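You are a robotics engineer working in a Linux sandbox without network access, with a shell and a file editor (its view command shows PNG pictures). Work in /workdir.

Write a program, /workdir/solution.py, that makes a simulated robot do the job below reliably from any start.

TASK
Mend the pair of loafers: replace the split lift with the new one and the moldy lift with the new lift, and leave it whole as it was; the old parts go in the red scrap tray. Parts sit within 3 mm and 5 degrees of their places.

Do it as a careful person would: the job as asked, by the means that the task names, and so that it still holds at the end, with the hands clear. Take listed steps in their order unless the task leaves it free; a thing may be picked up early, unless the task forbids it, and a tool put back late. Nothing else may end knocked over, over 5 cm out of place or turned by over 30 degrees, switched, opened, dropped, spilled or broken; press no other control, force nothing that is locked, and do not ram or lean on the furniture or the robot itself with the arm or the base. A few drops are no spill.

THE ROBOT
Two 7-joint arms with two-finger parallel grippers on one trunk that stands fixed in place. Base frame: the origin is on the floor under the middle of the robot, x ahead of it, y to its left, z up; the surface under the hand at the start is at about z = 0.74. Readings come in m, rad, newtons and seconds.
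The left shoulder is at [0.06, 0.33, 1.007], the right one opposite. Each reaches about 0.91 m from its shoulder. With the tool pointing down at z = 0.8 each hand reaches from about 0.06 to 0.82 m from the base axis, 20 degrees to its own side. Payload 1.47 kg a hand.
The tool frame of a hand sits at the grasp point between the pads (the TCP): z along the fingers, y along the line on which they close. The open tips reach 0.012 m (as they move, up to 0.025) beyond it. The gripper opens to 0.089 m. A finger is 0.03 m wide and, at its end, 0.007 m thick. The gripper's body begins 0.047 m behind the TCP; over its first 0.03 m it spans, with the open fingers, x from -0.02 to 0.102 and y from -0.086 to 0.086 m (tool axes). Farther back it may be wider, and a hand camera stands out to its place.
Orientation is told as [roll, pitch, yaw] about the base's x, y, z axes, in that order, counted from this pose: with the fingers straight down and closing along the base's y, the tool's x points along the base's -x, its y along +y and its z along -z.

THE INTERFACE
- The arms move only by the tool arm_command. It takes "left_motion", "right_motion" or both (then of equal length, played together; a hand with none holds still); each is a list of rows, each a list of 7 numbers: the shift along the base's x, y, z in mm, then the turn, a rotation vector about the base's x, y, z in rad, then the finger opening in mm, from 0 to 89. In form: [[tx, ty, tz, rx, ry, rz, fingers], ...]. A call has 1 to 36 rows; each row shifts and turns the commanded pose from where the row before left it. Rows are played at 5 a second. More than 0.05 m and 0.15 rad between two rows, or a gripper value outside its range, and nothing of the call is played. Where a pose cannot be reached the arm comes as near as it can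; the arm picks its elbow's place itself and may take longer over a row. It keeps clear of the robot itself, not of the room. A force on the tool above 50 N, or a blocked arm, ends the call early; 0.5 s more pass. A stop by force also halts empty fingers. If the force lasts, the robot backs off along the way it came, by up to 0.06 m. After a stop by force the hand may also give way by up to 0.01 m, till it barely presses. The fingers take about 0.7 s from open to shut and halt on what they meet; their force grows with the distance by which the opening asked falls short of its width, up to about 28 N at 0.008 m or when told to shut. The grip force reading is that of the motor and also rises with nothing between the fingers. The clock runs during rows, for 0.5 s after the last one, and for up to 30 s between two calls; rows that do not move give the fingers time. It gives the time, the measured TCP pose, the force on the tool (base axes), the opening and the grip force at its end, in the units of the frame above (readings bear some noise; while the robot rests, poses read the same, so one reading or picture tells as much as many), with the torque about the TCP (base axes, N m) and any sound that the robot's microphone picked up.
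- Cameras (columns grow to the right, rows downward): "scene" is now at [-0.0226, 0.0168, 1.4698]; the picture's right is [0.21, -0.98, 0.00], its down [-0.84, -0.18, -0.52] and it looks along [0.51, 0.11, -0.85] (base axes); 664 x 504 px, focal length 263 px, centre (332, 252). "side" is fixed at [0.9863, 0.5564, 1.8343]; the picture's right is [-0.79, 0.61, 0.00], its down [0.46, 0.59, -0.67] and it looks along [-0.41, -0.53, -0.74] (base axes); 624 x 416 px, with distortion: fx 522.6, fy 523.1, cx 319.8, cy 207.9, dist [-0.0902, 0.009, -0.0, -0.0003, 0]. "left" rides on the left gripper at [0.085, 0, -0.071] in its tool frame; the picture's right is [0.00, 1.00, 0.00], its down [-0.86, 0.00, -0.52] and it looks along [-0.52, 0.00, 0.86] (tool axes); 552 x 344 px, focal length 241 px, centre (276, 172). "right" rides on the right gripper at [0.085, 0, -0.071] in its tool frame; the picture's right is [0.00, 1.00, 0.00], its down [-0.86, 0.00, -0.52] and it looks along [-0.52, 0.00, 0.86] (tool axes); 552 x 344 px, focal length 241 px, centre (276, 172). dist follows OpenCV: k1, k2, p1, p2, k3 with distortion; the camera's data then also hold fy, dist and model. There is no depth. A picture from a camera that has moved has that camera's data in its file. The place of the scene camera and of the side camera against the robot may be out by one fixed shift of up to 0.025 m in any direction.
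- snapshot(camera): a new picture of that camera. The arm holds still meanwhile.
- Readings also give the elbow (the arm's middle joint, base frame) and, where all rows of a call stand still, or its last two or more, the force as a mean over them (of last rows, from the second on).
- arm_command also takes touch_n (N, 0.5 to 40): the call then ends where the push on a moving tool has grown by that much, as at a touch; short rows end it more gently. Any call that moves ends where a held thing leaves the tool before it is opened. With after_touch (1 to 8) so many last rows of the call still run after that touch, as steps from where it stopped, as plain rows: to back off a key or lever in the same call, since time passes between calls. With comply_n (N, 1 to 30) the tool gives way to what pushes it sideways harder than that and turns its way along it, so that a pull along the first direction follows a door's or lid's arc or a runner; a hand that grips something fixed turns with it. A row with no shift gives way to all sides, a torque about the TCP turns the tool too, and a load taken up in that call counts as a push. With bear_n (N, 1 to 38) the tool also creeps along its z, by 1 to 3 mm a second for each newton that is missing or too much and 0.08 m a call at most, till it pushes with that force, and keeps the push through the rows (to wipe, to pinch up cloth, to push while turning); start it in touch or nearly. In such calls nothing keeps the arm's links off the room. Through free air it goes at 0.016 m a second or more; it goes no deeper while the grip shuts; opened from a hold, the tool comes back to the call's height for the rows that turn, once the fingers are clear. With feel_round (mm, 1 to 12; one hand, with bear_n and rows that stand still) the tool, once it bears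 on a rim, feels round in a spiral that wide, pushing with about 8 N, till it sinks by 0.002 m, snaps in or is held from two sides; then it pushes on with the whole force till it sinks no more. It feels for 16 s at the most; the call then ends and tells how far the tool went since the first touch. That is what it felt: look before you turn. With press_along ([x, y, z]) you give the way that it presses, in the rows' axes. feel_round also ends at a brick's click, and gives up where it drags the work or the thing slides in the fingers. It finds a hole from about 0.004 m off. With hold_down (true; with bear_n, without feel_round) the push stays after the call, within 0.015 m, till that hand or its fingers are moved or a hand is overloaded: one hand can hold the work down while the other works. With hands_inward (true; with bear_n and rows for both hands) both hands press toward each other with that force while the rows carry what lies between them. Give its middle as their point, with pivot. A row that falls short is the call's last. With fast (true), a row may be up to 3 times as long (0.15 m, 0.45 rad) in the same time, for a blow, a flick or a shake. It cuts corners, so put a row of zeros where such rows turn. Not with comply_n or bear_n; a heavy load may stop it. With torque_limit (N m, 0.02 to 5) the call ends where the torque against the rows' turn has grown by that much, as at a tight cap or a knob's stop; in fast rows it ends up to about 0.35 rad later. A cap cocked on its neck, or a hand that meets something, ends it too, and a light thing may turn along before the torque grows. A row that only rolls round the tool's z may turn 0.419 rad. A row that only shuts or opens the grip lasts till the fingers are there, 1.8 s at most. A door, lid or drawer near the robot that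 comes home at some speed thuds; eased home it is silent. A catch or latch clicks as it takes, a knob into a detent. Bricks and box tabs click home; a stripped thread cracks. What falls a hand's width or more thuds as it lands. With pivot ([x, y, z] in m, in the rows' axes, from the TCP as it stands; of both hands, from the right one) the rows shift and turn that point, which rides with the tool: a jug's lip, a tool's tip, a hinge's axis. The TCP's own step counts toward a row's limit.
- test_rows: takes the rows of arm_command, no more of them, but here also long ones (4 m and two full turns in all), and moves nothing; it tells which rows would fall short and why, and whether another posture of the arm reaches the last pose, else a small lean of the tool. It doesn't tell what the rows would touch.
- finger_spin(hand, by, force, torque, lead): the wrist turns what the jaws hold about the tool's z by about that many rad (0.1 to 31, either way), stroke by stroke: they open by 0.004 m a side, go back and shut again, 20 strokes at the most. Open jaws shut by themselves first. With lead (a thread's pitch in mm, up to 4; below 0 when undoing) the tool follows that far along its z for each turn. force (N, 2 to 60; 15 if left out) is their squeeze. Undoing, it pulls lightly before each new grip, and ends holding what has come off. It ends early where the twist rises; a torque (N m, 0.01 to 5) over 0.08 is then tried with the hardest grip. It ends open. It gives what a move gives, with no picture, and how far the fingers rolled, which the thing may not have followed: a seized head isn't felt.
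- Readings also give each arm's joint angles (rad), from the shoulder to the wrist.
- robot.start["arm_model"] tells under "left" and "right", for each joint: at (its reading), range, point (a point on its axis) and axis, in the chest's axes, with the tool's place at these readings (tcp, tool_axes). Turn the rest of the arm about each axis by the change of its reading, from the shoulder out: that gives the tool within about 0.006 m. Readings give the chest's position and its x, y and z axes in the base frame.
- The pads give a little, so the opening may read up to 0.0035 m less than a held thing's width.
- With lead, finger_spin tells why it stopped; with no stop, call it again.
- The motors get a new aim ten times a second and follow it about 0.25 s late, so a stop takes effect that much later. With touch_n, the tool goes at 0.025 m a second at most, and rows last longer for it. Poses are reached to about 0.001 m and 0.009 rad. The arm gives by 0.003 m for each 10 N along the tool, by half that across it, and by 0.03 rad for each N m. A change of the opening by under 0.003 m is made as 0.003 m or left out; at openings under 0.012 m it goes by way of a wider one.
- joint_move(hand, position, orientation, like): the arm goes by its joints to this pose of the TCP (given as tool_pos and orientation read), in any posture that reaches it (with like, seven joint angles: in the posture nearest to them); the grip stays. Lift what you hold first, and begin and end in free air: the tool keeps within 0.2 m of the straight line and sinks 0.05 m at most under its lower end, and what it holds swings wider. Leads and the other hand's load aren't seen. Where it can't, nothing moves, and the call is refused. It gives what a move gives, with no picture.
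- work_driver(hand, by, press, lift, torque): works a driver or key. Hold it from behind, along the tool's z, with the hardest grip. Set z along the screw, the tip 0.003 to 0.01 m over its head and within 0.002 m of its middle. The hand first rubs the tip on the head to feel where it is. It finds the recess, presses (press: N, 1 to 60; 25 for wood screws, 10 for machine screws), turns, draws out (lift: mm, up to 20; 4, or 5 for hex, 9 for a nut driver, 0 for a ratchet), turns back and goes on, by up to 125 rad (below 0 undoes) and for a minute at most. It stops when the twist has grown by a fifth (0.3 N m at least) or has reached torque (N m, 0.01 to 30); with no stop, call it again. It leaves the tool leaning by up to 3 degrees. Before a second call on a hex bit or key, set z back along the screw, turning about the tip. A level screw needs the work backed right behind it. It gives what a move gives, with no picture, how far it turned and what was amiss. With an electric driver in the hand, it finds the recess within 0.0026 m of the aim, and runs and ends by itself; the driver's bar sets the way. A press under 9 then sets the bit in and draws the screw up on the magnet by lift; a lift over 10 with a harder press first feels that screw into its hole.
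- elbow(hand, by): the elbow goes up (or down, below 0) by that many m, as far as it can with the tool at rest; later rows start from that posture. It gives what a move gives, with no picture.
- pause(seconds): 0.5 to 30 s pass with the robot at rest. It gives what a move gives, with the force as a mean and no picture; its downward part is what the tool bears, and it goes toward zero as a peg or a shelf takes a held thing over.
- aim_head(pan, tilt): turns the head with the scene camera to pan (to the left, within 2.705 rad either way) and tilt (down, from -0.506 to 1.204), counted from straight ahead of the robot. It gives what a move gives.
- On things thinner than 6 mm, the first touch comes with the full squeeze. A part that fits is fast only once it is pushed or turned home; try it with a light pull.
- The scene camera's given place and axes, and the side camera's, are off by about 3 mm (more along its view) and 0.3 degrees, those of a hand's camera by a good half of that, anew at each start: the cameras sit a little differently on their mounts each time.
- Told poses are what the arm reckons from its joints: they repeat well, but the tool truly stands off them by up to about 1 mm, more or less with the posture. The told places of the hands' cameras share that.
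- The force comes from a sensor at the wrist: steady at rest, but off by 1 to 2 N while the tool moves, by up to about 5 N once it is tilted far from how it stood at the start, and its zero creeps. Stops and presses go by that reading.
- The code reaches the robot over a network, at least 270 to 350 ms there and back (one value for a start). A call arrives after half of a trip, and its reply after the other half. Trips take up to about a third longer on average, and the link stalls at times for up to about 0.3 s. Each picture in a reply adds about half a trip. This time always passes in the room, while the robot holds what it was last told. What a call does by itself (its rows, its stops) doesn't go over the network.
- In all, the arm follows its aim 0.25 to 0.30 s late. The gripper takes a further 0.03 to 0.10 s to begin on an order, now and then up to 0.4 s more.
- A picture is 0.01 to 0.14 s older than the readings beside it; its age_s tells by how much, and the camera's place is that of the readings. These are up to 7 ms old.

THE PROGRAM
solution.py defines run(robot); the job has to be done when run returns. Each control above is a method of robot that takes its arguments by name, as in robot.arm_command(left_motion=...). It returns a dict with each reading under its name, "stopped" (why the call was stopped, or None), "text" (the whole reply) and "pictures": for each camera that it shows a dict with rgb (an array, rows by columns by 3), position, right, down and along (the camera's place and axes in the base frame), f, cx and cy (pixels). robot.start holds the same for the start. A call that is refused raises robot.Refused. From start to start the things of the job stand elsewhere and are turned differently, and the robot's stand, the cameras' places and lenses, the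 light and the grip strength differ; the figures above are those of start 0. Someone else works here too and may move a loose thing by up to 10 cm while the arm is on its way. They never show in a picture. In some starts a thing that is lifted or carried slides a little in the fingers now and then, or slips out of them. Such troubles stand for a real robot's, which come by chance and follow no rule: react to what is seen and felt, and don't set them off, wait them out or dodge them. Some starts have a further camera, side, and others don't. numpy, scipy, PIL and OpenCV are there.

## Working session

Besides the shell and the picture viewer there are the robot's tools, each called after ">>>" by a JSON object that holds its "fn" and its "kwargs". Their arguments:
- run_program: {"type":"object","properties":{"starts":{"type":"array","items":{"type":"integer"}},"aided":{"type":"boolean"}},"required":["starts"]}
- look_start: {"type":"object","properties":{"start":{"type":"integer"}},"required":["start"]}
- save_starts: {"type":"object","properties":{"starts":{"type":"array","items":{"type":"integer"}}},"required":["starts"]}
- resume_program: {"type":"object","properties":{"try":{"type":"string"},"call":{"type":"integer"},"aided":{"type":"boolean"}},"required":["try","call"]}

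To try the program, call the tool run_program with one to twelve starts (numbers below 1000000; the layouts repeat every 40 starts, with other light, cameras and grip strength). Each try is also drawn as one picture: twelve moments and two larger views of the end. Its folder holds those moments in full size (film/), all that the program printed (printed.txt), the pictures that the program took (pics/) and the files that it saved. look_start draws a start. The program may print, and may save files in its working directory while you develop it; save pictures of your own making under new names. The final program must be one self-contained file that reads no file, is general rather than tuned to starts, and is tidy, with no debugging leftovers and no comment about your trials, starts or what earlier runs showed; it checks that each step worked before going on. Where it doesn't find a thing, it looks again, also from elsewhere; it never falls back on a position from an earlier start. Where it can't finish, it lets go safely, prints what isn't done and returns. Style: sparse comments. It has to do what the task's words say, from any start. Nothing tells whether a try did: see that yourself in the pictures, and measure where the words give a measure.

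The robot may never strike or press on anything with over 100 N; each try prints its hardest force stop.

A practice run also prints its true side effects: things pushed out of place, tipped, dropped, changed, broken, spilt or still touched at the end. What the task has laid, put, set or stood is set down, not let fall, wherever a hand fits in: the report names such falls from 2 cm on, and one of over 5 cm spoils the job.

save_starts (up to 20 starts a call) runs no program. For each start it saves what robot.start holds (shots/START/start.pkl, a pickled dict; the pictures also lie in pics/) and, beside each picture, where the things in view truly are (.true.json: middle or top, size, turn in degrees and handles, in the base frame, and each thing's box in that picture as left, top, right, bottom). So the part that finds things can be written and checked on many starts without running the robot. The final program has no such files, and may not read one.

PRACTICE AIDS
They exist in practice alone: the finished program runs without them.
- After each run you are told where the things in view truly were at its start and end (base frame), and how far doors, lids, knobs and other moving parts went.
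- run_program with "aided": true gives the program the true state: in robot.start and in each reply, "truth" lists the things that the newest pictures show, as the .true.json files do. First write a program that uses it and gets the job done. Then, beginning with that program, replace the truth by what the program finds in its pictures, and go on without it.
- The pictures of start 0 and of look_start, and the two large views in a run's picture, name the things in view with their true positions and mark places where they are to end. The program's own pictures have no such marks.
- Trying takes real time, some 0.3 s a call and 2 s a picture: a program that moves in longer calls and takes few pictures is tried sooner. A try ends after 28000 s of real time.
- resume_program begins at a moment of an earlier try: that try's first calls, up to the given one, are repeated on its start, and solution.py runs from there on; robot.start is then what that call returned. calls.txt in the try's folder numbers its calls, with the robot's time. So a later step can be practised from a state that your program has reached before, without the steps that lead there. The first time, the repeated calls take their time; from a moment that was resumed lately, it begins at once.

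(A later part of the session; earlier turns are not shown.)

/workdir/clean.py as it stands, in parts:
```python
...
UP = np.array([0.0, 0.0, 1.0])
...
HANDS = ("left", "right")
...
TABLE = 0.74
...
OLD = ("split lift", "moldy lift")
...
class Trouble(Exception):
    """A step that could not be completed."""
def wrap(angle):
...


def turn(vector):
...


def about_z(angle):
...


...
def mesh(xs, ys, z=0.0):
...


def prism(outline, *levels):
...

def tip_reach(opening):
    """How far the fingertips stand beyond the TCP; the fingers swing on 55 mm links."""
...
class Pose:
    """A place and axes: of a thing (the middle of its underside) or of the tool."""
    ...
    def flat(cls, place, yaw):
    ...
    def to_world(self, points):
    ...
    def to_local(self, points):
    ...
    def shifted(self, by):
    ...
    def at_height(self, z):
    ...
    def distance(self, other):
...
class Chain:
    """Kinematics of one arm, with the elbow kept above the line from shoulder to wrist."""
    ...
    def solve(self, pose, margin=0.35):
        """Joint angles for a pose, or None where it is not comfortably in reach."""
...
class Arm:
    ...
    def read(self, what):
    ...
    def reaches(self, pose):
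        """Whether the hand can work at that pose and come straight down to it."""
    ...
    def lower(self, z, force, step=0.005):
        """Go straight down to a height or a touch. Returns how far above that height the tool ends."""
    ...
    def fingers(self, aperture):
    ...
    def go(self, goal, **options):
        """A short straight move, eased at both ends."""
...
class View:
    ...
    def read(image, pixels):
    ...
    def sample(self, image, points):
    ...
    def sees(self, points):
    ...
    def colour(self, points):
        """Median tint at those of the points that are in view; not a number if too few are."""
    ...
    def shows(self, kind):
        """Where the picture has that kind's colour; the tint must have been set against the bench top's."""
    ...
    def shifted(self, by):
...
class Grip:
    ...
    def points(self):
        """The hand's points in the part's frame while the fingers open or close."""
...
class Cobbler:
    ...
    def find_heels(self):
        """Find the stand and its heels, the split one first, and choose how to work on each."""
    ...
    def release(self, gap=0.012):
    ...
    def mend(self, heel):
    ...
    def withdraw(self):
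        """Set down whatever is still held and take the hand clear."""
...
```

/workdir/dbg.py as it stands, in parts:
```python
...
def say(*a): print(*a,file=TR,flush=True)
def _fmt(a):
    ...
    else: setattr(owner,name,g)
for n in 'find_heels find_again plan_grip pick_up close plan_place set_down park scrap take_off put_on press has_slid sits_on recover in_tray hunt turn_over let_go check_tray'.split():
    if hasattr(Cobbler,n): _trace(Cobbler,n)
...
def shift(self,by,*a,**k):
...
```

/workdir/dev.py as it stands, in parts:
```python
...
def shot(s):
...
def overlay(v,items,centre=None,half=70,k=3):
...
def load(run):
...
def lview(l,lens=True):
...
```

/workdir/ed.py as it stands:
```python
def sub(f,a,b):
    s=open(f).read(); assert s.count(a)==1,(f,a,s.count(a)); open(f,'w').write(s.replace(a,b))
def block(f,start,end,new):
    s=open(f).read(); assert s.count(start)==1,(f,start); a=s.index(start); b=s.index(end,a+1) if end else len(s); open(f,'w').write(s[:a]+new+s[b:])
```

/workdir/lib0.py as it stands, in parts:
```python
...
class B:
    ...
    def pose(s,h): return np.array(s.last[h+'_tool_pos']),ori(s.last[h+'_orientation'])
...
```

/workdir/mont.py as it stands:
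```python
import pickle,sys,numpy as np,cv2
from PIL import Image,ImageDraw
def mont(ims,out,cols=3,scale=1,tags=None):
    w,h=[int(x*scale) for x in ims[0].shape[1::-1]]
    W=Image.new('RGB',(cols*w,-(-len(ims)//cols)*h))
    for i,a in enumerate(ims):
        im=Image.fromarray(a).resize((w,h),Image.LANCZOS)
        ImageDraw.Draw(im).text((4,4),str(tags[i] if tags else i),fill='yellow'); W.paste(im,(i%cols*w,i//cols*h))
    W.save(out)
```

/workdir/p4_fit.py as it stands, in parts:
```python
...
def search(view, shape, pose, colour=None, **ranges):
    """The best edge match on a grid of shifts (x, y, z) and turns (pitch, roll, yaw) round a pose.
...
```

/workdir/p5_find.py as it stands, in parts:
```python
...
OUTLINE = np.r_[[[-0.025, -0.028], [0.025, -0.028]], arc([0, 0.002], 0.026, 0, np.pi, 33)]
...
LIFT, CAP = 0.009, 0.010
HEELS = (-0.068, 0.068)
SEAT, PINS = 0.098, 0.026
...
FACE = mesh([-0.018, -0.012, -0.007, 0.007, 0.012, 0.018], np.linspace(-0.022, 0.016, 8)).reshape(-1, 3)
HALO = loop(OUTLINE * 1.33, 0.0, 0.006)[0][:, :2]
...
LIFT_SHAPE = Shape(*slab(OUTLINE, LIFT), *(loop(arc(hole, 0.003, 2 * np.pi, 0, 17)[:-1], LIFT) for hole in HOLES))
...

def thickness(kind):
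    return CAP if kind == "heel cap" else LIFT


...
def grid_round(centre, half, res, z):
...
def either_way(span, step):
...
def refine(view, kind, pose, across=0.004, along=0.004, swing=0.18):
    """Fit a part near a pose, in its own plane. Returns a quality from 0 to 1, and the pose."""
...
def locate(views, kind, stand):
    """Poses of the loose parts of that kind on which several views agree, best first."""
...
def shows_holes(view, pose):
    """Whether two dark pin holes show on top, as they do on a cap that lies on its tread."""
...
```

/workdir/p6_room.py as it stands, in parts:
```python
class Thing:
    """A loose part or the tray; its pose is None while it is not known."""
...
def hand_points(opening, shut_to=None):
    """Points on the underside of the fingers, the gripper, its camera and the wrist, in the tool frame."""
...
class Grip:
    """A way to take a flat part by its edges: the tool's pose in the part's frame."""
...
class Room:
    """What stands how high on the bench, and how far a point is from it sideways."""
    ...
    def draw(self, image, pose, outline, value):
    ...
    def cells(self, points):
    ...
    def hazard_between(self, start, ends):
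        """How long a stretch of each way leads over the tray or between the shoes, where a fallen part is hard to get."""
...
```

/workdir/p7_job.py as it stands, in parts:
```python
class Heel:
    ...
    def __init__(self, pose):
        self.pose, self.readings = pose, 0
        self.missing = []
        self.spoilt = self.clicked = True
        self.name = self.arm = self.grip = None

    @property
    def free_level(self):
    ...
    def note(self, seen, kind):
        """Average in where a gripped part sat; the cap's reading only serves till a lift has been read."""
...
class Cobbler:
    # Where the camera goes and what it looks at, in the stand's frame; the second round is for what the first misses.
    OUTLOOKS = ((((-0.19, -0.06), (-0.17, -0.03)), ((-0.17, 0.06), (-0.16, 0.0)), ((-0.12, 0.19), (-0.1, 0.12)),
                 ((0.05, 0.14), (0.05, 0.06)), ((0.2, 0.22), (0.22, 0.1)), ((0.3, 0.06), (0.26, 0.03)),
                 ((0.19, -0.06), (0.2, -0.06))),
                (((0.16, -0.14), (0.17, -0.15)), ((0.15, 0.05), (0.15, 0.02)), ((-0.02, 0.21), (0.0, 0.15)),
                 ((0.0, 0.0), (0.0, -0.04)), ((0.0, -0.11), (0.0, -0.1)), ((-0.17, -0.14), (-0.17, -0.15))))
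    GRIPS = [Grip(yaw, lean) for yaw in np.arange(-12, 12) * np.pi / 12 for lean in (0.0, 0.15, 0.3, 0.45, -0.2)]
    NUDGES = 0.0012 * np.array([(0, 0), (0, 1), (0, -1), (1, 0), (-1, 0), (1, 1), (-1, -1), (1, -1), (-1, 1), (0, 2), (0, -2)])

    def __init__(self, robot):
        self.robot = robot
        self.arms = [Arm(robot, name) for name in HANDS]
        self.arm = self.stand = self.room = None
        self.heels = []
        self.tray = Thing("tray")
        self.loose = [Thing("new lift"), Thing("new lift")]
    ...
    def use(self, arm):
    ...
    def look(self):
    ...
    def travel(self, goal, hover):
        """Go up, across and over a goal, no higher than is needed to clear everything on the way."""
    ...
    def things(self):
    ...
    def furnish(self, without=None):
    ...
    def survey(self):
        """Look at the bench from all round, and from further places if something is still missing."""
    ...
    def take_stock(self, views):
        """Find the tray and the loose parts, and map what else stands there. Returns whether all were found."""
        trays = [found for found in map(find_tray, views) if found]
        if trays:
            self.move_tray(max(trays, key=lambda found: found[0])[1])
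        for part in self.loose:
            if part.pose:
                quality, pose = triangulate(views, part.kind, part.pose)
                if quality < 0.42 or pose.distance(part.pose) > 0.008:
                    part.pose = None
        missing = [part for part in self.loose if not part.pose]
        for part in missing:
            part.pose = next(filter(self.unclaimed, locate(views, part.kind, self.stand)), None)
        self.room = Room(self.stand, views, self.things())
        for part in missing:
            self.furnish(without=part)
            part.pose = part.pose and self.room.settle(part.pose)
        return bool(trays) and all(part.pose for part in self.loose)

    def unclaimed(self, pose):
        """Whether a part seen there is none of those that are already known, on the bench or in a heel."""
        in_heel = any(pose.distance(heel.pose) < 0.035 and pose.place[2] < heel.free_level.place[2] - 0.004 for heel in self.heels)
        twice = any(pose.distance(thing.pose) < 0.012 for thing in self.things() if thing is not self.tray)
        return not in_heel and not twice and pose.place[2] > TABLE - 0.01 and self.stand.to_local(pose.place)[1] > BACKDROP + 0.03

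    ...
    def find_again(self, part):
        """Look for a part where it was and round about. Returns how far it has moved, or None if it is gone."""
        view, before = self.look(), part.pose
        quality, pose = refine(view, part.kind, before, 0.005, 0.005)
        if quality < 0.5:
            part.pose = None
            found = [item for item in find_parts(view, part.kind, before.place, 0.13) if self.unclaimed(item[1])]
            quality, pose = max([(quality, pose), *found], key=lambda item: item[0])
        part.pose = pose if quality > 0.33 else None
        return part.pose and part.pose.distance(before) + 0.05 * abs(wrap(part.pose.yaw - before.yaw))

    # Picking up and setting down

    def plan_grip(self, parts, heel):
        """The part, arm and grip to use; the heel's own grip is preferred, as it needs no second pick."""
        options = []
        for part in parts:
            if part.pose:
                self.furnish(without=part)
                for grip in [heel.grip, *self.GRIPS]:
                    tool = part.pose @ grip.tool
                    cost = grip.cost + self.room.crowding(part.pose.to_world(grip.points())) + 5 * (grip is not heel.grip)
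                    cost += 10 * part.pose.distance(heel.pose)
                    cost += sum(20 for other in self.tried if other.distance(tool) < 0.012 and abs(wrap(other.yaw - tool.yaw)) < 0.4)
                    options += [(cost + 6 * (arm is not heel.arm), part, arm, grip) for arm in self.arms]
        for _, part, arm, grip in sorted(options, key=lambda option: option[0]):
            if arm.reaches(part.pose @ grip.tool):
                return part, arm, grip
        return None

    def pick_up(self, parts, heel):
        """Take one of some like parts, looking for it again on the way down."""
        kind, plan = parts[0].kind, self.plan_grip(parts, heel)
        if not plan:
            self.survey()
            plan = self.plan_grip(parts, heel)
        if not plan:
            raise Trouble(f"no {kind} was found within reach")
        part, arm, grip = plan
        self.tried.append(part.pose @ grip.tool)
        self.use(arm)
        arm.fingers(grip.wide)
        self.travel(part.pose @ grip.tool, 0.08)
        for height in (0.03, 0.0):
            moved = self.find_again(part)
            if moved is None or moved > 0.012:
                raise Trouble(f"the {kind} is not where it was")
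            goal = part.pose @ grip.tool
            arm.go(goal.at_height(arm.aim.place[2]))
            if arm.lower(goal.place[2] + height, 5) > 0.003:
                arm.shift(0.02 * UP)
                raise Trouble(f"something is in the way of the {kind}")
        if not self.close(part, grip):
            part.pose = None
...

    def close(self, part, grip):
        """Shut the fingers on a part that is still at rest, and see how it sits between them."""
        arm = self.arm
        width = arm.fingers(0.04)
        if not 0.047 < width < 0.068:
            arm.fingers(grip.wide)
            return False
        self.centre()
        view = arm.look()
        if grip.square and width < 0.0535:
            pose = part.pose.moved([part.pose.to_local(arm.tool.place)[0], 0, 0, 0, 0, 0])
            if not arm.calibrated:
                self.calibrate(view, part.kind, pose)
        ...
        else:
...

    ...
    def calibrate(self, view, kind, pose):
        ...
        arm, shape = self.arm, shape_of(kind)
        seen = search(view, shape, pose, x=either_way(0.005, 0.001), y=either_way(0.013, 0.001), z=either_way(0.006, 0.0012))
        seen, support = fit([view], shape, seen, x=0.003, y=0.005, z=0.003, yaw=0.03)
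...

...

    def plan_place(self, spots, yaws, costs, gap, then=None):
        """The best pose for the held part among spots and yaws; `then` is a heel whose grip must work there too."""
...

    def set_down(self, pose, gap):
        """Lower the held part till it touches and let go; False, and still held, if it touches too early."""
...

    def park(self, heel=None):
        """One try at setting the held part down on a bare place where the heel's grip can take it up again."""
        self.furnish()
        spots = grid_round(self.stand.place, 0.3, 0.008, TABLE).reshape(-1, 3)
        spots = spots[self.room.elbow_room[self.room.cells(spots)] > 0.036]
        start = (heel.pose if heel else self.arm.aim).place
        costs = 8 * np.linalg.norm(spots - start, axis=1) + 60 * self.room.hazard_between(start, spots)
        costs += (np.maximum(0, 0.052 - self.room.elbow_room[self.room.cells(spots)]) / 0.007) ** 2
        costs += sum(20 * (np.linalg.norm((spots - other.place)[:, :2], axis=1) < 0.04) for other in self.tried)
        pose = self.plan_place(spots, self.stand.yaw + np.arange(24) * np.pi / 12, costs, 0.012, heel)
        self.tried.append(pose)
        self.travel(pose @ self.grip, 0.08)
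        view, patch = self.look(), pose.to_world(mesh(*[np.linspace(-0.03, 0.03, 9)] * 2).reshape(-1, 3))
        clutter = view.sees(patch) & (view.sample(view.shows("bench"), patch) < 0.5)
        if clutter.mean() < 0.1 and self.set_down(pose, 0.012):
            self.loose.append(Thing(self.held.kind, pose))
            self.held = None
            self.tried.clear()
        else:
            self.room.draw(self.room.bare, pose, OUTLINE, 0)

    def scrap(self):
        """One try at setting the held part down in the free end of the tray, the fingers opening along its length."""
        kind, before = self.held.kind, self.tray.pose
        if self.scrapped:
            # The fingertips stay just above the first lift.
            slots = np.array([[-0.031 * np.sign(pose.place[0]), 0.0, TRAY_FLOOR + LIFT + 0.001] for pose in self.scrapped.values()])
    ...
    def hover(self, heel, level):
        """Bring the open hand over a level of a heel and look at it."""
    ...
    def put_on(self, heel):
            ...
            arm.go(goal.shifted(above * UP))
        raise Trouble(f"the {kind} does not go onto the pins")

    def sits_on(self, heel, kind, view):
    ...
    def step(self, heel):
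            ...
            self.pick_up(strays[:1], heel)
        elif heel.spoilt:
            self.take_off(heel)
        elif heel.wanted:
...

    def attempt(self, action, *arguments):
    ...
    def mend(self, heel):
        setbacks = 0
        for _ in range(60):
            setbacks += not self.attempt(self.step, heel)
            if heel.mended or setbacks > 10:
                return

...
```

```bash
cd /workdir && python - <<'E'
from ed import *
sub('p5_find.py','''

def thickness(kind):''','''
AS_IS = Pose(np.zeros(3), np.eye(3))
ON_EDGE = Pose([0.0, CAP / 2, 0.028], turn([np.pi / 2, 0.0, 0.0]))
OTHER_FACE = Pose([0.0, 0.0, CAP], turn([0.0, np.pi, 0.0]))


def thickness(kind):''')
f='p7_job.py'
sub(f,'''        self.spoilt = self.clicked = True
''','''        self.spoilt = self.clicked = True
        self.doubtful = False
''')
sub(f,'''    NUDGES =''','''    # A cap that lies on its tread is taken at a slant, stood on its straight edge and taken again from its other face.
    SLANT, COUNTER_SLANT = Grip(np.pi / 2, 1.0), Grip(np.pi / 2, 1.0, OTHER_FACE)
    NUDGES =''')
block(f,'        for part in self.loose:\n            if part.pose:\n                quality, pose = triangulate','    def unclaimed','''        for part in self.loose:
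            if part.pose and max(refine(view, part.kind, part.pose)[0] for view in views) < 0.5:
                part.pose = None
        missing = [part for part in self.loose if not part.pose]
        self.room = Room(self.stand, views, self.things())
        for part in missing:
            self.furnish()
            poses = filter(None, map(self.room.settle, filter(self.unclaimed, locate(views, part.kind, self.stand))))
            part.pose = min(poses, key=self.failures_near, default=None)
        if missing:
            self.room = Room(self.stand, views, self.things())
        return bool(trays) and all(part.pose for part in self.loose)

    def failures_near(self, pose):
        return sum(pose.distance(other) < 0.04 for other in self.tried)

''')
sub(f,'''        part.pose = pose if quality > 0.33 else None
        return part.pose and part.pose.distance(before) + 0.05 * abs(wrap(part.pose.yaw - before.yaw))
''','''        if quality <= 0.33:
            part.pose = None
            return None
        part.pose, part.inverted = pose, part.kind == "heel cap" and shows_holes(view, pose)
        return pose.distance(before) + 0.05 * Rotation.from_matrix(pose.axes @ before.axes.T).magnitude()
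''')
block(f,'    def plan_grip(','    def close(','''    def plan_grip(self, parts, heel):
        """The part, arm and grip to use, and how crowded that is; a grip that needs no second pick is preferred."""
        options = []
        for part in parts:
            if part.pose:
                self.furnish(without=part)
                direct = self.SLANT if part.inverted or part.on_edge else heel.grip
                for grip in [direct] if part.on_edge else [direct, *self.GRIPS]:
                    tool, crowding = part.pose @ grip.tool, self.room.crowding(part.pose.to_world(grip.points))
                    cost = crowding + (0 if grip is direct else grip.cost + 5) + 10 * part.pose.distance(heel.pose)
                    cost += sum(20 for other in self.tried if other.distance(tool) < 0.012 and abs(wrap(other.yaw - tool.yaw)) < 0.4)
                    options += [(cost + 6 * (arm is not heel.arm), part, arm, grip, crowding) for arm in self.arms]
        for _, part, arm, grip, crowding in sorted(options, key=lambda option: option[0]):
            if arm.reaches(part.pose @ grip.tool):
                return part, arm, grip, crowding
        return None

    def pick_up(self, parts, heel):
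        """Take one of some like parts, looking for it again on the way down."""
        if len(self.tried) % 4 == 3:
            for part in parts:
                part.pose = None
        kind, plan = parts[0].kind, self.plan_grip(parts, heel)
        if not plan:
            self.survey()
            plan = self.plan_grip(parts, heel)
        if not plan:
            raise Trouble(f"no {kind} was found within reach")
        part, arm, grip, crowding = plan
        if crowding > (6 if self.failures_near(part.pose) else 12) and part.drags < 2 and self.draw_out(part):
            return
        self.tried.append(part.pose @ grip.tool)
        self.come_down(arm, part, grip.tool, grip.wide)
        if arm.lower((part.pose @ grip.tool).place[2], 5) > 0.003:
            arm.shift(0.02 * UP)
            raise Trouble(f"something is in the way of the {kind}")
        if not self.close(part, grip):
            part.pose = None
            raise Trouble(f"the fingers missed the {kind}")
        self.loose.remove(part)
        self.tried.clear()
        self.ready = (arm is heel.arm and grip is heel.grip and arm.opening < 0.0535 and part.on_bench
                      and kind == heel.wanted and not part.inverted)
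        arm.shift(0.02 * UP, 0.007)

    def come_down(self, arm, part, tool, aperture):
        """Bring the hand to just above a pose in a part's frame, following the part by two looks on the way."""
        self.use(arm)
        arm.fingers(aperture)
        self.travel(part.pose @ tool, 0.08)
        for height in (0.08, 0.03):
            if height < 0.08 and arm.lower((part.pose @ tool).place[2] + height, 5) > 0.003:
                arm.shift(0.02 * UP)
                raise Trouble(f"something is in the way of the {part.kind}")
            moved = self.find_again(part)
            if moved is None or moved > 0.012:
                raise Trouble(f"the {part.kind} is not where it was")
            arm.go((part.pose @ tool).at_height(arm.aim.place[2]))

    def draw_out(self, part):
        """Slide a hemmed-in part under the shut fingertips to where there is more room; False if there is no way to."""
        self.furnish(without=part)
        steps = grid_round(np.zeros(2), 0.036, 0.004, 0.0).reshape(-1, 1, 3)
        rim = part.pose.to_world(prism(OUTLINE * 0.85, 0.006))
        costs = np.min([grip.cost + self.room.crowding(part.pose.to_world(grip.points) + steps) for grip in self.GRIPS[::5]], axis=0)
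        costs += sum(100 * (self.room.crowding(rim + share * steps) > 12) for share in (0.5, 1.0))
        step = steps[np.argmin(costs + 60 * np.linalg.norm(steps[:, 0], axis=1)), 0]
        ways = []
        for yaw in np.arange(12) * np.pi / 6:
            tool = Pose.hand([0, 0, part.height + tip_reach(0.0)], yaw)
            start = part.pose @ tool
            crowding = self.room.crowding(start.to_world(hand_points(0.0)) + [[0 * step], [step]]).max()
            ways += [(crowding, arm, tool) for arm in self.arms if crowding < 12 and arm.reaches(start)]
        if not ways or np.linalg.norm(step) < 0.006:
            return False
        _, arm, tool = min(ways, key=lambda way: way[0] + 2 * (way[1] is not self.arm))
        part.drags += 1
        self.come_down(arm, part, tool, 0.0)
        arm.lower((part.pose @ tool).place[2] - 0.004, 3)
        arm.shift(step, 0.003, bear_n=4)
        arm.shift(0.03 * UP)
        part.pose = None
        self.survey()
        return True

''')
sub(f,'''        seen = search(view, shape, pose, x=either_way(0.005, 0.001), y=either_way(0.013, 0.001), z=either_way(0.006, 0.0012))''',
'''        seen = search(view, shape, pose, view.colour(pose.to_world(FACE + LIFT * UP)),
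                      x=either_way(0.005, 0.001), y=either_way(0.013, 0.001), z=either_way(0.006, 0.0012))''')
block(f,'    def plan_place(','    def set_down(','''    def plan_place(self, spots, yaws, costs, gap, lie=AS_IS, then=None):
        """The best spot and yaw for the held part to lie on; `then` is an arm and grip that must work there too."""
        width = self.arm.opening
        hand = self.grip.to_world(hand_points(width + gap, width))
        hand = lie.to_world(np.r_[hand, prism(HALO / 1.33, 0.003), *([then[1].points] if then else [])])
        table = np.array([costs + self.room.crowding(spots[:, None] + hand @ about_z(yaw).T)
                          + 0.4 * abs(wrap(yaw + self.grip.yaw - self.arm.aim.yaw)) for yaw in yaws])
        for index in np.argsort(table, axis=None)[:9000]:
            spot = Pose.flat(spots[index % len(spots)], yaws[index // len(spots)])
            if self.arm.reaches(spot @ lie @ self.grip) and (not then or then[0].reaches(spot @ lie @ then[1].tool)):
                return spot
        raise Trouble(f"there is no room to put the {self.held.kind} down")

''')
block(f,'    def park(','    def scrap(','''    def park(self, heel=None):
        """One try at setting the held part down on a bare place where the grip that it needs next can take it."""
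        part, lie, then = self.held, AS_IS, heel and (heel.arm, heel.grip)
        if heel and part.inverted:
            lie, then = (ON_EDGE, (self.arm, self.COUNTER_SLANT)) if self.grip.lean > 0.8 else (AS_IS, (self.arm, self.SLANT))
        self.furnish()
        spots = grid_round(self.stand.place, 0.3, 0.008, TABLE).reshape(-1, 3)
        spots = spots[self.room.elbow_room[self.room.cells(spots)] > 0.036]
        start = (heel.pose if heel else self.arm.aim).place
        costs = 8 * np.linalg.norm(spots - start, axis=1) + 60 * self.room.hazard_between(start, spots)
        costs += (np.maximum(0, 0.052 - self.room.elbow_room[self.room.cells(spots)]) / 0.007) ** 2
        costs += sum(20 * (np.linalg.norm((spots - other.place)[:, :2], axis=1) < 0.04) for other in self.tried)
        spot = self.plan_place(spots, self.stand.yaw + np.arange(24) * np.pi / 12, costs, 0.012, lie, then)
        self.tried.append(spot)
        self.travel(spot @ lie @ self.grip, 0.08)
        view, patch = self.look(), spot.to_world(mesh(*[np.linspace(-0.03, 0.03, 9)] * 2).reshape(-1, 3))
        clutter = view.sees(patch) & (view.sample(view.shows("bench"), patch) < 0.5)
        if clutter.mean() < 0.1 and self.set_down(spot @ lie, 0.012):
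            turned = lie is ON_EDGE
            self.loose.append(Thing(part.kind, spot @ lie @ (OTHER_FACE if turned else AS_IS), part.inverted and not turned))
            self.held = None
            self.tried.clear()
        else:
            self.room.draw(self.room.bare, spot, OUTLINE, 0)

''')
sub(f,'''        raise Trouble(f"the {kind} does not go onto the pins")
''','''        heel.doubtful = True
        raise Trouble(f"the {kind} does not go onto the pins")

    def sight(self, heel):
        """Read afresh where the pins are, from the outline of what is uppermost round them."""
        level = heel.free_level.shifted(-LIFT * UP)
        heel.readings, heel.doubtful = 0, False
        heel.note(refine(self.hover(heel, level), "new lift", level, 0.01, 0.01, 0.0)[1], "new lift")
''')
sub(f,'''        elif heel.spoilt:
            self.take_off''','''        elif heel.doubtful:
            self.sight(heel)
        elif heel.spoilt:
            self.take_off''')
sub(f,'''        for _ in range(60):
            setbacks += not self.attempt(self.step, heel)
            if heel.mended or setbacks > 10:''','''        for _ in range(80):
            setbacks += not self.attempt(self.step, heel)
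            if heel.mended or setbacks > 14:''')
sub('dbg.py',"recover in_tray hunt turn_over let_go check_tray","recover draw_out sight")
E
cat > t.py <<'E'
from dev import *
from PIL import Image
d,_=shot(0); ch={h:Chain(d['arm_model'][h],np.array(d['chest position']),np.array(d['chest axes'])) for h in HANDS}
S,C=Cobbler.SLANT,Cobbler.COUNTER_SLANT
print('low flat',np.sort(S.points[:,2])[[0,10,20,30,40]].round(3),'low standing',np.sort(ON_EDGE.to_world(S.points)[:,2])[[0,10,20,30]].round(3),(ON_EDGE@S.tool).lean,(ON_EDGE@C.tool).lean)
def ok(c,p): return all(c.solve(p.shifted(r*UP)) is not None for r in(.1,0))
for h in HANDS:
  for y in (.3,.15,0,-.15):
    row=[]
    for x in (.35,.45,.55,.65,.72):
        a=''.join('#' if ok(ch[h],Pose.flat([x,y,.74],w)@S.tool) else '.' for w in np.arange(12)*np.pi/6)
        b=sum(ok(ch[h],Pose.flat([x,y,.74],w)@ON_EDGE@S.tool) and ok(ch[h],Pose.flat([x,y,.74],w)@ON_EDGE@C.tool) for w in np.arange(12)*np.pi/6)
        row.append(f'{a} {b:2d}')
    print(h[0],'%5.2f'%y,' | '.join(row))
# bare seat
ims=[]
for dd in sorted(glob.glob('runs/01[78]_start*')):
    L=load(dd[5:])
    for i,l in enumerate(L):
        if l['tag']=='recover' and l['held'][0] in OLD+('new lift',):
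            st=Pose(*l['stand']); hp=min((st.moved([x,0,SEAT-LIFT,0,0,0]) for x in HEELS),key=l['T'].distance); hp=Pose([*l['T'].to_world([0,0,0])[:2],hp.place[2]],hp.axes).moved([0,.002,0,0,0,0])
            v=lview(l); r=[refine(v,'new lift',hp.moved([*o,0,0,0,0]),.01,.01,0.)[1] for o in ((0,0),(.004,.007),(-.004,-.007))]
            print(dd[5:],i,[(1000*hp.to_local(p.place)[:2]).round(1).tolist() for p in r]); ims.append(overlay(v,[(LIFT_SHAPE,r[0])],half=65,k=2))
Image.fromarray(np.hstack(ims[:5])).save('v/a.png')
E
python t.py
```

```text
low flat [0.004 0.016 0.017 0.029 0.035] low standing [0.008 0.016 0.017 0.024] -0.5707963267948964 -0.5707963267948969
l  0.30 ............  2 | ......#..... 10 | ...#.###.... 10 | ..#####.....  2 | ..#####.....  0
l  0.15 ............  6 | #.#..##...## 10 | ##..###...## 12 | ##..##.....#  4 | ######......  0
l  0.00 ....##....## 12 | #..####...## 12 | ######.....#  6 | #####.......  2 | #####.......  0
l -0.15 ######....##  6 | #.###.....##  4 | #####......#  0 | ####........  0 | .#.#........  0
r  0.30 ...#####....  0 | ...#####....  0 | ...####.....  0 | ....##......  0 | ............  0
r  0.15 .########...  6 | ..###.###...  4 | ..######....  0 | ...####.....  0 | ...#.#......  0
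r  0.00 .##....##... 12 | ####..###... 12 | .#######....  6 | ..#####.....  2 | ..#####.....  0
r -0.15 ............  6 | ##..#.###... 10 | ###..####... 12 | .##..###....  4 | .######.....  0
017_start22 16 [[-0.6, -1.6], [-0.6, -1.2], [-0.6, -1.4]]
018_start10 32 [[0.1, -1.3], [0.1, -1.3], [0.1, -1.3]]
018_start11 34 [[-1.2, -0.2], [-1.2, -0.2], [-1.2, -0.2]]
018_start19 27 [[-0.6, -0.5], [-0.6, -0.5], [-0.6, -0.5]]
018_start19 78 [[-0.3, -1.5], [-0.3, -2.1], [-0.3, -1.5]]
018_start2 16 [[-0.3, -0.6], [-0.3, -0.7], [-0.3, -2.5]]
018_start2 69 [[-0.0, -0.3], [-0.0, -0.3], [-0.0, -0.3]]
018_start20 21 [[-0.4, -0.3], [-0.4, -0.3], [-0.4, -0.2]]
018_start20 66 [[0.1, -2.7], [0.2, -0.9], [0.1, -2.7]]
018_start23 23 [[-0.6, -1.2], [-0.6, -1.2], [-0.6, -1.2]]
018_start23 134 [[0.7, -10.1], [0.8, 3.5], [0.7, -10.1]]
018_start24 95 [[0.1, -0.5], [0.1, -0.5], [0.1, -0.5]]
018_start25 57 [[-0.1, -0.6], [-0.1, -0.6], [-0.1, -0.5]]
018_start8 36 [[0.0, -0.6], [0.0, -0.6], [0.0, -0.5]]
```

View /workdir/v/a.png

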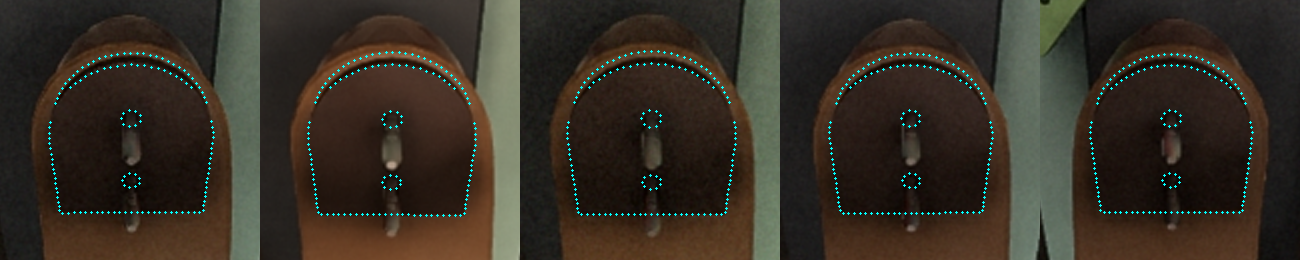

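```bash
cd /workdir && cat > tests.py <<'E'


import random
FAKE=[False]
_sh=shows_holes
def shows_holes(view,pose):
    if pose.axes[2,1]>.9: FAKE[0]=False
    r=FAKE[0] or _sh(view,pose); say('    holes',r); return r
def _run(robot):
    rng=random.Random(int(1e6*abs(robot.start['left_tool_pos'][0]))+SEED)
    c=Cobbler(robot); c.find_heels(); heel=c.heels[rng.random()<.4]
    if 'flip' in TESTS:
        c.attempt(c.take_off,heel); heel.spoilt=False; FAKE[0]=True
        c.attempt(c.park,heel); c.mend(heel); print('cap back on:',heel.mended)
    if 'drag' in TESTS:
      for rep in range(2):
        for _ in range(4):
            if not c.held: c.attempt(c.pick_up,[p for p in c.loose if p.kind=='new lift'],heel)
        for _ in range(200):
            if rep==0: spot=c.tray.pose.moved([rng.choice([-1,1])*rng.uniform(.034,.043),rng.uniform(-.012,.012),.032,0,0,rng.uniform(0,6.28)])
            else: spot=c.tray.pose.moved([rng.uniform(-.06,.06),rng.choice([-1,1])*rng.uniform(.06,.076),.032,0,0,rng.uniform(0,6.28)])
            if c.arm.reaches(spot@c.grip) and c.room.crowding(spot.to_world(c.grip.to_world(hand_points(.07))))<4: break
        else: continue
        c.travel(spot@c.grip,.0); c.release(); part=Thing('new lift'); c.loose.append(part); c.held=None; c.survey(); say('DROPPED',_fmt(part), part.pose and c.tray.pose.to_local(part.pose.place))
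        for _ in range(8):
            if not c.held: c.attempt(c.pick_up,[part],heel)
        print('got it:',bool(c.held),'drags',part.drags)
        for _ in range(3):
            if c.held: c.attempt(c.park,heel)
    c.withdraw()
E
cat > build.sh <<'E'
cd /workdir; cat p[0-9]_*.py > clean.py
case "$1" in
final) cp clean.py solution.py;;
drop) cat clean.py dbg.py inject.py > solution.py; echo "SEED=${2:-0}" >> solution.py;;
test) cat clean.py dbg.py tests.py > solution.py; echo "TESTS='$2'; SEED=${3:-0}" >> solution.py;;
*) cat clean.py dbg.py > solution.py;;
esac
python -c "exec(open('/workdir/solution.py').read())"
E
sh build.sh test "flip drag"; python -m pyflakes clean.py 2>/dev/null | head
```

```text
(no output)
```

>>> {"fn": "run_program", "kwargs": {"starts": [0,10,23], "aided": true}}

```text
start 0: the program ran to its end; ended at 604 s after 333 calls; force stops 0; side effects: none; picture: runs/019_start0/film.png
truly, at the start (base frame, m): new lift middle [0.641, 0.063, 0.744], turned 53.0 degrees; brown lift middle [0.528, -0.038, 0.851], turned -180.0 degrees; new lift middle [0.316, -0.071, 0.744], turned 59.0 degrees; brown lift middle [0.392, -0.038, 0.851], turned -180.0 degrees; black heel cap middle [0.528, -0.038, 0.861], turned -180.0 degrees; black heel cap middle [0.392, -0.038, 0.861], turned -180.0 degrees; split lift middle [0.528, -0.038, 0.842], turned -180.0 degrees; moldy lift middle [0.392, -0.038, 0.842], turned -180.0 degrees; red scrap tray top [0.35, 0.12, 0.744], turned -180.0 degrees; red scrap tray middle [0.35, 0.12, 0.752], turned -180.0 degrees; leaflet middle [0.482, -0.318, 0.873], turned 180.0 degrees
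truly, at the end (base frame, m): new lift middle [0.634, 0.028, 0.744], turned 165.0 degrees; brown lift middle [0.528, -0.038, 0.851], turned -180.0 degrees; new lift middle [0.316, -0.071, 0.744], turned 59.0 degrees; brown lift middle [0.392, -0.038, 0.851], turned -180.0 degrees; black heel cap middle [0.528, -0.038, 0.861], turned -180.0 degrees; black heel cap middle [0.392, -0.038, 0.861], turned -180.0 degrees; split lift middle [0.528, -0.038, 0.842], turned -180.0 degrees; moldy lift middle [0.392, -0.038, 0.842], turned -180.0 degrees; red scrap tray top [0.35, 0.12, 0.744], turned 180.0 degrees; sign mast middle [0.765, -0.1, 0.834], turned 0.0 degrees; medium post middle [0.745, -0.025, 0.778], turned -180.0 degrees; pink baby loafer middle [0.736, 0.105, 0.765], turned -176.0 degrees; sign mast middle [0.83, -0.1, 0.834], turned -180.0 degrees; short post middle [0.8, -0.025, 0.768], turned -180.0 degrees; long post middle [0.855, -0.025, 0.788], turned -180.0 degrees; yellow baby slip-on shoe middle [0.814, 0.105, 0.77], turned -178.0 degrees
cap back on: True
got it: True drags 1
got it: True drags 1

start 10: the program ran to its end; ended at 1063 s after 611 calls; force stops 0; side effects: heel new0 on the floor; picture: runs/019_start10/film.png
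truly, at the start (base frame, m): new lift middle [0.625, 0.013, 0.744], turned -146.0 degrees; brown lift middle [0.528, -0.088, 0.851], turned -180.0 degrees; new lift middle [0.524, 0.034, 0.744], turned -15.0 degrees; brown lift middle [0.392, -0.088, 0.851], turned -180.0 degrees; black heel cap middle [0.528, -0.088, 0.861], turned -180.0 degrees; black heel cap middle [0.392, -0.088, 0.861], turned -180.0 degrees; split lift middle [0.528, -0.088, 0.842], turned -180.0 degrees; moldy lift middle [0.392, -0.088, 0.842], turned -180.0 degrees; red scrap tray top [0.35, 0.07, 0.744], turned -180.0 degrees; leaflet middle [0.459, -0.414, 0.873], turned 180.0 degrees; red scrap tray middle [0.35, 0.07, 0.752], turned -180.0 degrees; sign mast middle [0.765, -0.15, 0.834], turned 0.0 degrees; medium post middle [0.745, -0.075, 0.778], turned -180.0 degrees
truly, at the end (base frame, m): brown lift middle [0.528, -0.088, 0.851], turned -180.0 degrees; new lift middle [0.524, 0.034, 0.744], turned -15.0 degrees; brown lift middle [0.392, -0.088, 0.851], turned -180.0 degrees; black heel cap middle [0.528, -0.088, 0.861], turned 180.0 degrees; black heel cap middle [0.392, -0.088, 0.861], turned -180.0 degrees; split lift middle [0.528, -0.088, 0.842], turned -180.0 degrees; moldy lift middle [0.392, -0.088, 0.842], turned -180.0 degrees; red scrap tray top [0.35, 0.07, 0.744], turned -180.0 degrees; leaflet middle [0.459, -0.414, 0.873], turned 180.0 degrees; red scrap tray middle [0.35, 0.07, 0.752], turned -180.0 degrees
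cap back on: True
got it: True drags 1
Setback: no new lift was found within reach.
Setback: no new lift was found within reach.
Setback: no new lift was found within reach.
Setback: no new lift was found within reach.
Setback: no new lift was found within reach.
Setback: no new lift was found within reach.
Setback: no new lift was found within reach.
Setback: no new lift was found within reach.
got it: False drags 0

start 23: the program ran to its end; ended at 1189 s after 699 calls; force stops 0; side effects: heel new0 on the floor; heel scrap was pushed out of place; heel scrap was dropped, not set down; picture: runs/019_start23/film.png
truly, at the start (base frame, m): new lift middle [0.693, 0.166, 0.744], turned -66.0 degrees; brown lift middle [0.648, 0.028, 0.851], turned -135.0 degrees; new lift middle [0.541, 0.089, 0.744], turned 106.0 degrees; brown lift middle [0.552, -0.068, 0.851], turned -135.0 degrees; black heel cap middle [0.648, 0.028, 0.861], turned -135.0 degrees; black heel cap middle [0.552, -0.068, 0.861], turned -135.0 degrees; split lift middle [0.648, 0.028, 0.842], turned -135.0 degrees; moldy lift middle [0.552, -0.068, 0.842], turned -135.0 degrees; red scrap tray top [0.477, -0.119, 0.744], turned -44.0 degrees; red scrap tray middle [0.477, -0.119, 0.752], turned -44.0 degrees
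truly, at the end (base frame, m): new lift middle [0.222, -0.329, 0.004], turned 30.0 degrees; brown lift middle [0.648, 0.028, 0.851], turned -135.0 degrees; new lift middle [0.541, 0.089, 0.744], turned 106.0 degrees; brown lift middle [0.552, -0.068, 0.851], turned -135.0 degrees; black heel cap middle [0.648, 0.028, 0.861], turned -135.0 degrees; black heel cap middle [0.552, -0.068, 0.861], turned -137.0 degrees; split lift middle [0.648, 0.028, 0.842], turned -135.0 degrees; moldy lift middle [0.552, -0.068, 0.842], turned -135.0 degrees; leaflet middle [0.834, -0.176, 0.873], turned -134.0 degrees
cap back on: True
Setback: something is in the way of the new lift.
Setback: something is in the way of the new lift.
Setback: something is in the way of the new lift.
Setback: something is in the way of the new lift.
got it: True drags 2
Setback: the right arm stopped on its way: stopped in row 2 (right hand): the force on the tool changed by as much as was asked; the commanded pose now lies on the row's line, as far along as the tool got.
Setback: no new lift was found within reach.
Setback: no new lift was found within reach.
Setback: no new lift was found within reach.
Setback: no new lift was found within reach.
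Setback: no new lift was found within reach.
Setback: no new lift was found within reach.
Setback: no new lift was found within reach.
Setback: no new lift was found within reach.
got it: False drags 0
```

```bash
cd /workdir && for s in 0 23; do echo == $s; grep -E "^[a-zA-Z]|holes|draw_out|!!|>> [0-9]| lower" runs/019_start$s/trace.txt | sed -E 's/HP\([^)]*\),?//; s/ -> None//' | grep -v "lower(0.[789][0-9]*,5) -> -\?0.000" | cut -c1-140 | head -48; done
```

```text
== 0
find_heels()  [t34 pic7]
 lower(0.8807,6) -> -0.0009 [-0.1  0.3 -0.1] [t56 pic8]
   >> 60.6 pop None P(0.5289,-0.0379,0.9008;-90.3) 0.0521 [ 0.   0.2 -0.3] 
take_off()  [t61 pic9]
  lower(0.7623,3.5000) -> 0.0018 [0.3 0.2 0.4] [t76 pic10]
park()  [t79 pic10]
    holes True
    holes True
pick_up((heel cap@P(0.5295,0.0910,0.7400;-0.3)),)  [t96 pic13]
  lower(0.7631,3.5000) -> 0.0020 [-0.1  0.   0.3] [t106 pic14]
park()  [t109 pic14]
    holes True
    holes True
pick_up((heel cap@P(0.5311,0.0881,0.7400;0.2)),)  [t131 pic17]
  lower(0.7711,3.5000) -> 0.0009 [-0.5  0.2  0.5] [t146 pic18]
park()  [t150 pic18]
    holes True
    holes True
pick_up((heel cap@P(0.5710,0.1269,0.7672;104.9)),)  [t171 pic21]
  lower(0.7714,3.5000) -> 0.0008 [-0.2  0.1 -0.5] [t181 pic22]
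park()  [t184 pic22]
    holes False
    holes False
pick_up((heel cap@P(0.5669,0.1362,0.7656;-75.1)),)  [t206 pic25]
  lower(0.7654,3.5000) -> 0.0016 [-0.2  0.1  0.4] [t222 pic26]
park()  [t226 pic26]
    holes False
    holes False
pick_up((heel cap@P(0.5440,0.0937,0.7400;15.0)),)  [t249 pic29]
 lower(0.8783,10,0.0040) -> 0.0082 [-0.2  0.4  0.2] [t257 pic30]
 lower(0.8783,10,0.0040) -> 0.0080 [-0.1  0.4  0.4] [t262 pic31]
 lower(0.8783,10,0.0040) -> 0.0038 [-0.9 -0.5  5.5] [t267 pic32]
put_on()  [t272 pic33]
 lower(0.8864,6) -> 0.0057 [0.1 0.2 0.7] [t277 pic33]
   >> 283.7 snap None P(0.5281,-0.0368,0.8905;-89.9) 0.0 [-5.2  3.6 22.7] 
press()  [t285 pic33]
pick_up((new lift@P(0.3177,-0.0717,0.7400;-120.4),new lift@P(0.6412,0.0635,0.7400;-127.1)),)  [t305 pic36]
survey() -> (.,.,.,.,.,.) (new lift@P(0.3177,-0.0717,0.7400;-120.4),new lift@P(0.3890,0.1144,0.7440;-119.8))tray@P(0.3503,0.1196,0.7400;-0.1
DROPPED new lift@P(0.3890,0.1144,0.7440;-119.8) [ 0.03872595 -0.00506163  0.004     ]
  lower(0.7734,3) -> 0.0041 [0.  0.4 0.5] [t363 pic45]
 draw_out(new lift@P(0.3709,0.1175,0.7440;-120.0)) -> True  [t393 pic52]
pick_up((new lift@P(0.3709,0.1175,0.7440;-120.0)),)  [t393 pic52]
pick_up((new lift@P(0.3699,0.1167,0.7440;-119.7)),)  [t420 pic55]
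  lower(0.7621,3.5000) -> 0.0020 [-0.3  0.2  0.6] [t429 pic56]
park()  [t433 pic56]
pick_up((new lift@P(0.3177,-0.0717,0.7400;-120.4),new lift@P(0.5131,0.0998,0.7400;-120.5)),)  [t452 pic59]
survey() -> (.,.,.,.,.,.) (new lift@P(0.3177,-0.0717,0.7400;-120.4),new lift@P(0.3228,0.0463,0.7400;-18.2))tray@P(0.3505,0.1198,0.7400;-0.2)
DROPPED new lift@P(0.3228,0.0463,0.7400;-18.2) [-0.02747145 -0.07366212  0.        ]
== 23
find_heels()  [t32 pic7]
 lower(0.8807,6) -> -0.0006 [0.2 0.2 0. ] [t63 pic9]
   >> 66.8 pop None P(0.5523,-0.0705,0.9005;-45.3) 0.052 [ 0.4 -0.3 -0.6] 
take_off()  [t67 pic10]
  lower(0.7630,3.5000) -> 0.0018 [-0.5 -0.2  2.6] [t79 pic11]
park()  [t83 pic11]
    holes True
    holes True
pick_up((heel cap@P(0.4584,0.0263,0.7400;45.2)),)  [t99 pic14]
  lower(0.7627,3.5000) -> 0.0020 [-0.5 -0.8  2.5] [t108 pic15]
park()  [t112 pic15]
    holes True
    holes True
pick_up((heel cap@P(0.4576,0.0281,0.7400;46.6)),)  [t133 pic18]
  lower(0.7718,3.5000) -> 0.0021 [ 0.4 -0.2  0.2] [t146 pic19]
park()  [t150 pic19]
    holes True
    holes True
pick_up((heel cap@P(0.3969,0.0223,0.7684;-60.1)),)  [t171 pic22]
  lower(0.7717,3.5000) -> 0.0014 [0.4 0.2 0. ] [t180 pic23]
park()  [t183 pic23]
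    holes False
    holes False
pick_up((heel cap@P(0.3915,0.0307,0.7673;-60.1)),)  [t205 pic26]
  lower(0.7646,3.5000) -> 0.0016 [ 0.1  0.2 -0.3] [t218 pic27]
park()  [t221 pic27]
    holes False
    holes False
pick_up((heel cap@P(0.4580,0.0252,0.7400;30.3)),)  [t242 pic30]
 lower(0.8784,10,0.0040) -> 0.0040 [ 0.4 -1.   5.8] [t251 pic31]
put_on()  [t254 pic32]
 lower(0.8864,6) -> 0.0051 [0.5 0.1 0.2] [t260 pic32]
   >> 264.0 snap None P(0.5518,-0.0692,0.8899;-45.4) 0.0 [-3.8 -2.5 14.8] 
press()  [t265 pic32]
pick_up((new lift@P(0.5389,0.0897,0.7400;-74.3),new lift@P(0.6945,0.1672,0.7400;113.3)),)  [t291 pic35]
survey() -> (.,.,.,.,.,.) (new lift@P(0.5389,0.0897,0.7400;-74.3),new lift@P(0.4390,-0.0921,0.7440;-27.8))tray@P(0.4754,-0.1200,0.7400;135.8
DROPPED new lift@P(0.4390,-0.0921,0.7440;-27.8) [0.04556442 0.00530633 0.004     ]
  lower(0.7734,3) -> 0.0031 [0.2 0.6 0.6] [t358 pic44]
 draw_out(new lift@P(0.4384,-0.1032,0.7440;-28.1)) -> True  [t391 pic51]
pick_up((new lift@P(0.4384,-0.1032,0.7440;-28.1)),)  [t391 pic51]
  lower(0.7734,3) -> 0.0031 [0.6 0.4 0.7] [t415 pic53]
 draw_out(new lift@P(0.4351,-0.1114,0.7440;-28.7)) -> True  [t448 pic60]
pick_up((new lift@P(0.4351,-0.1114,0.7440;-28.7)),)  [t448 pic60]
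 lower(0.7707,5) -> 0.0140 [ 0.8 -0.1  1.1] [t474 pic62]
pick_up !! Trouble something is in the way of the new lift [t475 pic62]
 lower(0.7714,5) -> 0.0119 [ 0.   0.1 -0.8] [t490 pic64]
pick_up !! Trouble something is in the way of the new lift [t491 pic64]
 lower(0.7680,5) -> 0.0137 [-0.2  0.1  0.7] [t508 pic66]
```

```bash
cd /workdir && grep -E "^[a-zA-Z]|plan_grip|draw_out|!!|>> [0-9]|close" runs/019_start23/trace.txt | sed -E 's/HP\([^)]*\),?//; s/ -> None//; s/new lift@//g' | sed -n '/DROPPED/,$p' | cut -c1-175 | head -30; cat > t.py <<'E'
from dev import *
for run in ('019_start23','019_start10'):
    L=load(run); last={}
    for i,l in enumerate(L[30:],30):
        for t in l['things']:
            k='tray' if 'tray' in t['name'] else 'new' if t['name']=='new lift' and np.linalg.norm(np.array(t['centre'][:2])-([.541,.089] if '23' in run else [.524,.034]))>.005 else None
            if k and (k not in last or np.linalg.norm(np.array(t['centre'])-last[k])>.0025): print(run[-2:],k,i,l['tag'],round(l['t']),t['centre'],t['yaw'],t.get('tilt')); last[k]=np.array(t['centre'])
E
python t.py
```

```text
DROPPED P(0.4390,-0.0921,0.7440;-27.8) [0.04556442 0.00530633 0.004     ]
 plan_grip((P(0.4390,-0.0921,0.7440;-27.8)),) -> (P(0.4390,-0.0921,0.7440;-27.8),right,G(-180,0.15),12.2500)  [t334 pic42]
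 draw_out(P(0.4384,-0.1032,0.7440;-28.1)) -> True  [t391 pic51]
pick_up((P(0.4384,-0.1032,0.7440;-28.1)),)  [t391 pic51]
 plan_grip((P(0.4384,-0.1032,0.7440;-28.1)),) -> (P(0.4384,-0.1032,0.7440;-28.1),right,G(90,0.15),12.2500)  [t391 pic51]
 draw_out(P(0.4351,-0.1114,0.7440;-28.7)) -> True  [t448 pic60]
pick_up((P(0.4351,-0.1114,0.7440;-28.7)),)  [t448 pic60]
 plan_grip((P(0.4351,-0.1114,0.7440;-28.7)),) -> (P(0.4351,-0.1114,0.7440;-28.7),right,G(-90,0.15),12.2500)  [t448 pic60]
pick_up !! Trouble something is in the way of the new lift [t475 pic62]
 plan_grip((P(0.4350,-0.1148,0.7440;-28.5)),) -> (P(0.4350,-0.1148,0.7440;-28.5),right,G(-180,0.30),12.2500)  [t475 pic62]
pick_up !! Trouble something is in the way of the new lift [t491 pic64]
 plan_grip((P(0.4347,-0.1133,0.7440;-28.3)),) -> (P(0.4347,-0.1133,0.7440;-28.3),right,G(-0,0.00),20.2500)  [t491 pic64]
pick_up !! Trouble something is in the way of the new lift [t509 pic66]
 plan_grip((None),)  [t509 pic66]
 plan_grip((P(0.4394,-0.1121,0.7440;-28.5)),) -> (P(0.4394,-0.1121,0.7440;-28.5),right,G(90,0.00),20.2500)  [t535 pic73]
pick_up !! Trouble something is in the way of the new lift [t560 pic75]
 plan_grip((P(0.4378,-0.1110,0.7440;-28.2)),) -> (P(0.4378,-0.1110,0.7440;-28.2),right,G(-30,0.00),20.2500)  [t560 pic75]
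 close(P(0.4392,-0.1116,0.7440;-28.8),G(-30,0.00)) -> True  [t585 pic78]
pick_up((P(0.4392,-0.1116,0.7440;-28.8)),)  [t587 pic78]
   >> 592.7 snap stopped in row 2 (right hand): the force on the tool changed by as much as was asked; the commanded pose now lies on the row's line, as far along as the tool 
park !! Trouble the right arm stopped on its way: stopped in row 2 (right hand): the force on the tool changed by as much as was asked; the commanded pose now lies on the row'
park()  [t594 pic79]
park()  [t598 pic80]
   >> 607.3 thud, thud None P(0.3812,-0.1431,0.7938;-177.4) 0.0708 [-0.6  0.4 -0.8] 
survey() -> (.,.,.,.,.,.) (P(0.5389,0.0897,0.7400;-74.3),None)tray@P(0.4742,-0.1331,0.7400;137.6) [t663 pic93]
DROPPED None None
 plan_grip((None),)  [t663 pic93]
 plan_grip((None),)  [t729 pic106]
pick_up !! Trouble no new lift was found within reach [t729 pic106]
 plan_grip((None),)  [t729 pic106]
23 new 30 close 240 [0.693, 0.166, 0.744] -66.0 0
23 tray 30 close 240 [0.477, -0.119, 0.752] -44.0 0
23 new 36 view_from 312 [0.441, -0.092, 0.748] 153.0 0
23 new 45 view_from 367 [0.438, -0.105, 0.748] 152.0 0
23 tray 45 view_from 367 [0.474, -0.128, 0.752] -43.0 0
23 new 54 view_from 422 [0.436, -0.113, 0.748] 152.0 0
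23 tray 54 view_from 422 [0.471, -0.134, 0.752] -42.0 0
23 new 67 view_from 513 [0.438, -0.111, 0.748] 151.0 0
23 tray 67 view_from 513 [0.474, -0.131, 0.752] -42.0 0
23 new 78 close 585 [0.436, -0.106, 0.749] 136.0 0
23 tray 78 close 585 [0.478, -0.128, 0.752] -44.0 0
23 new 79 park 594 [0.422, -0.007, 0.824] 114.0 4
23 tray 79 park 594 [0.449, -0.034, 0.831] -66.0 9
23 new 80 park 598 [0.454, 0.065, 0.825] 113.0 4
23 tray 80 park 598 [0.481, 0.037, 0.831] -67.0 9
23 new 81 view_from 613 [0.222, -0.329, 0.004] 30.0 0
10 new 30 has_slid 248 [0.625, 0.013, 0.744] -146.0 0
10 tray 30 has_slid 248 [0.35, 0.07, 0.752] -180.0 0
10 new 35 view_from 307 [0.316, 0.072, 0.748] 67.0 0
10 new 44 view_from 362 [0.333, 0.07, 0.748] 67.0 0
10 new 54 park 414 [0.631, 0.011, 0.824] 74.0 0
10 new 55 find_again 431 [0.631, 0.011, 0.744] 74.0 0
10 new 58 view_from 459 [0.325, 0.118, 0.004] 126.0 0
```

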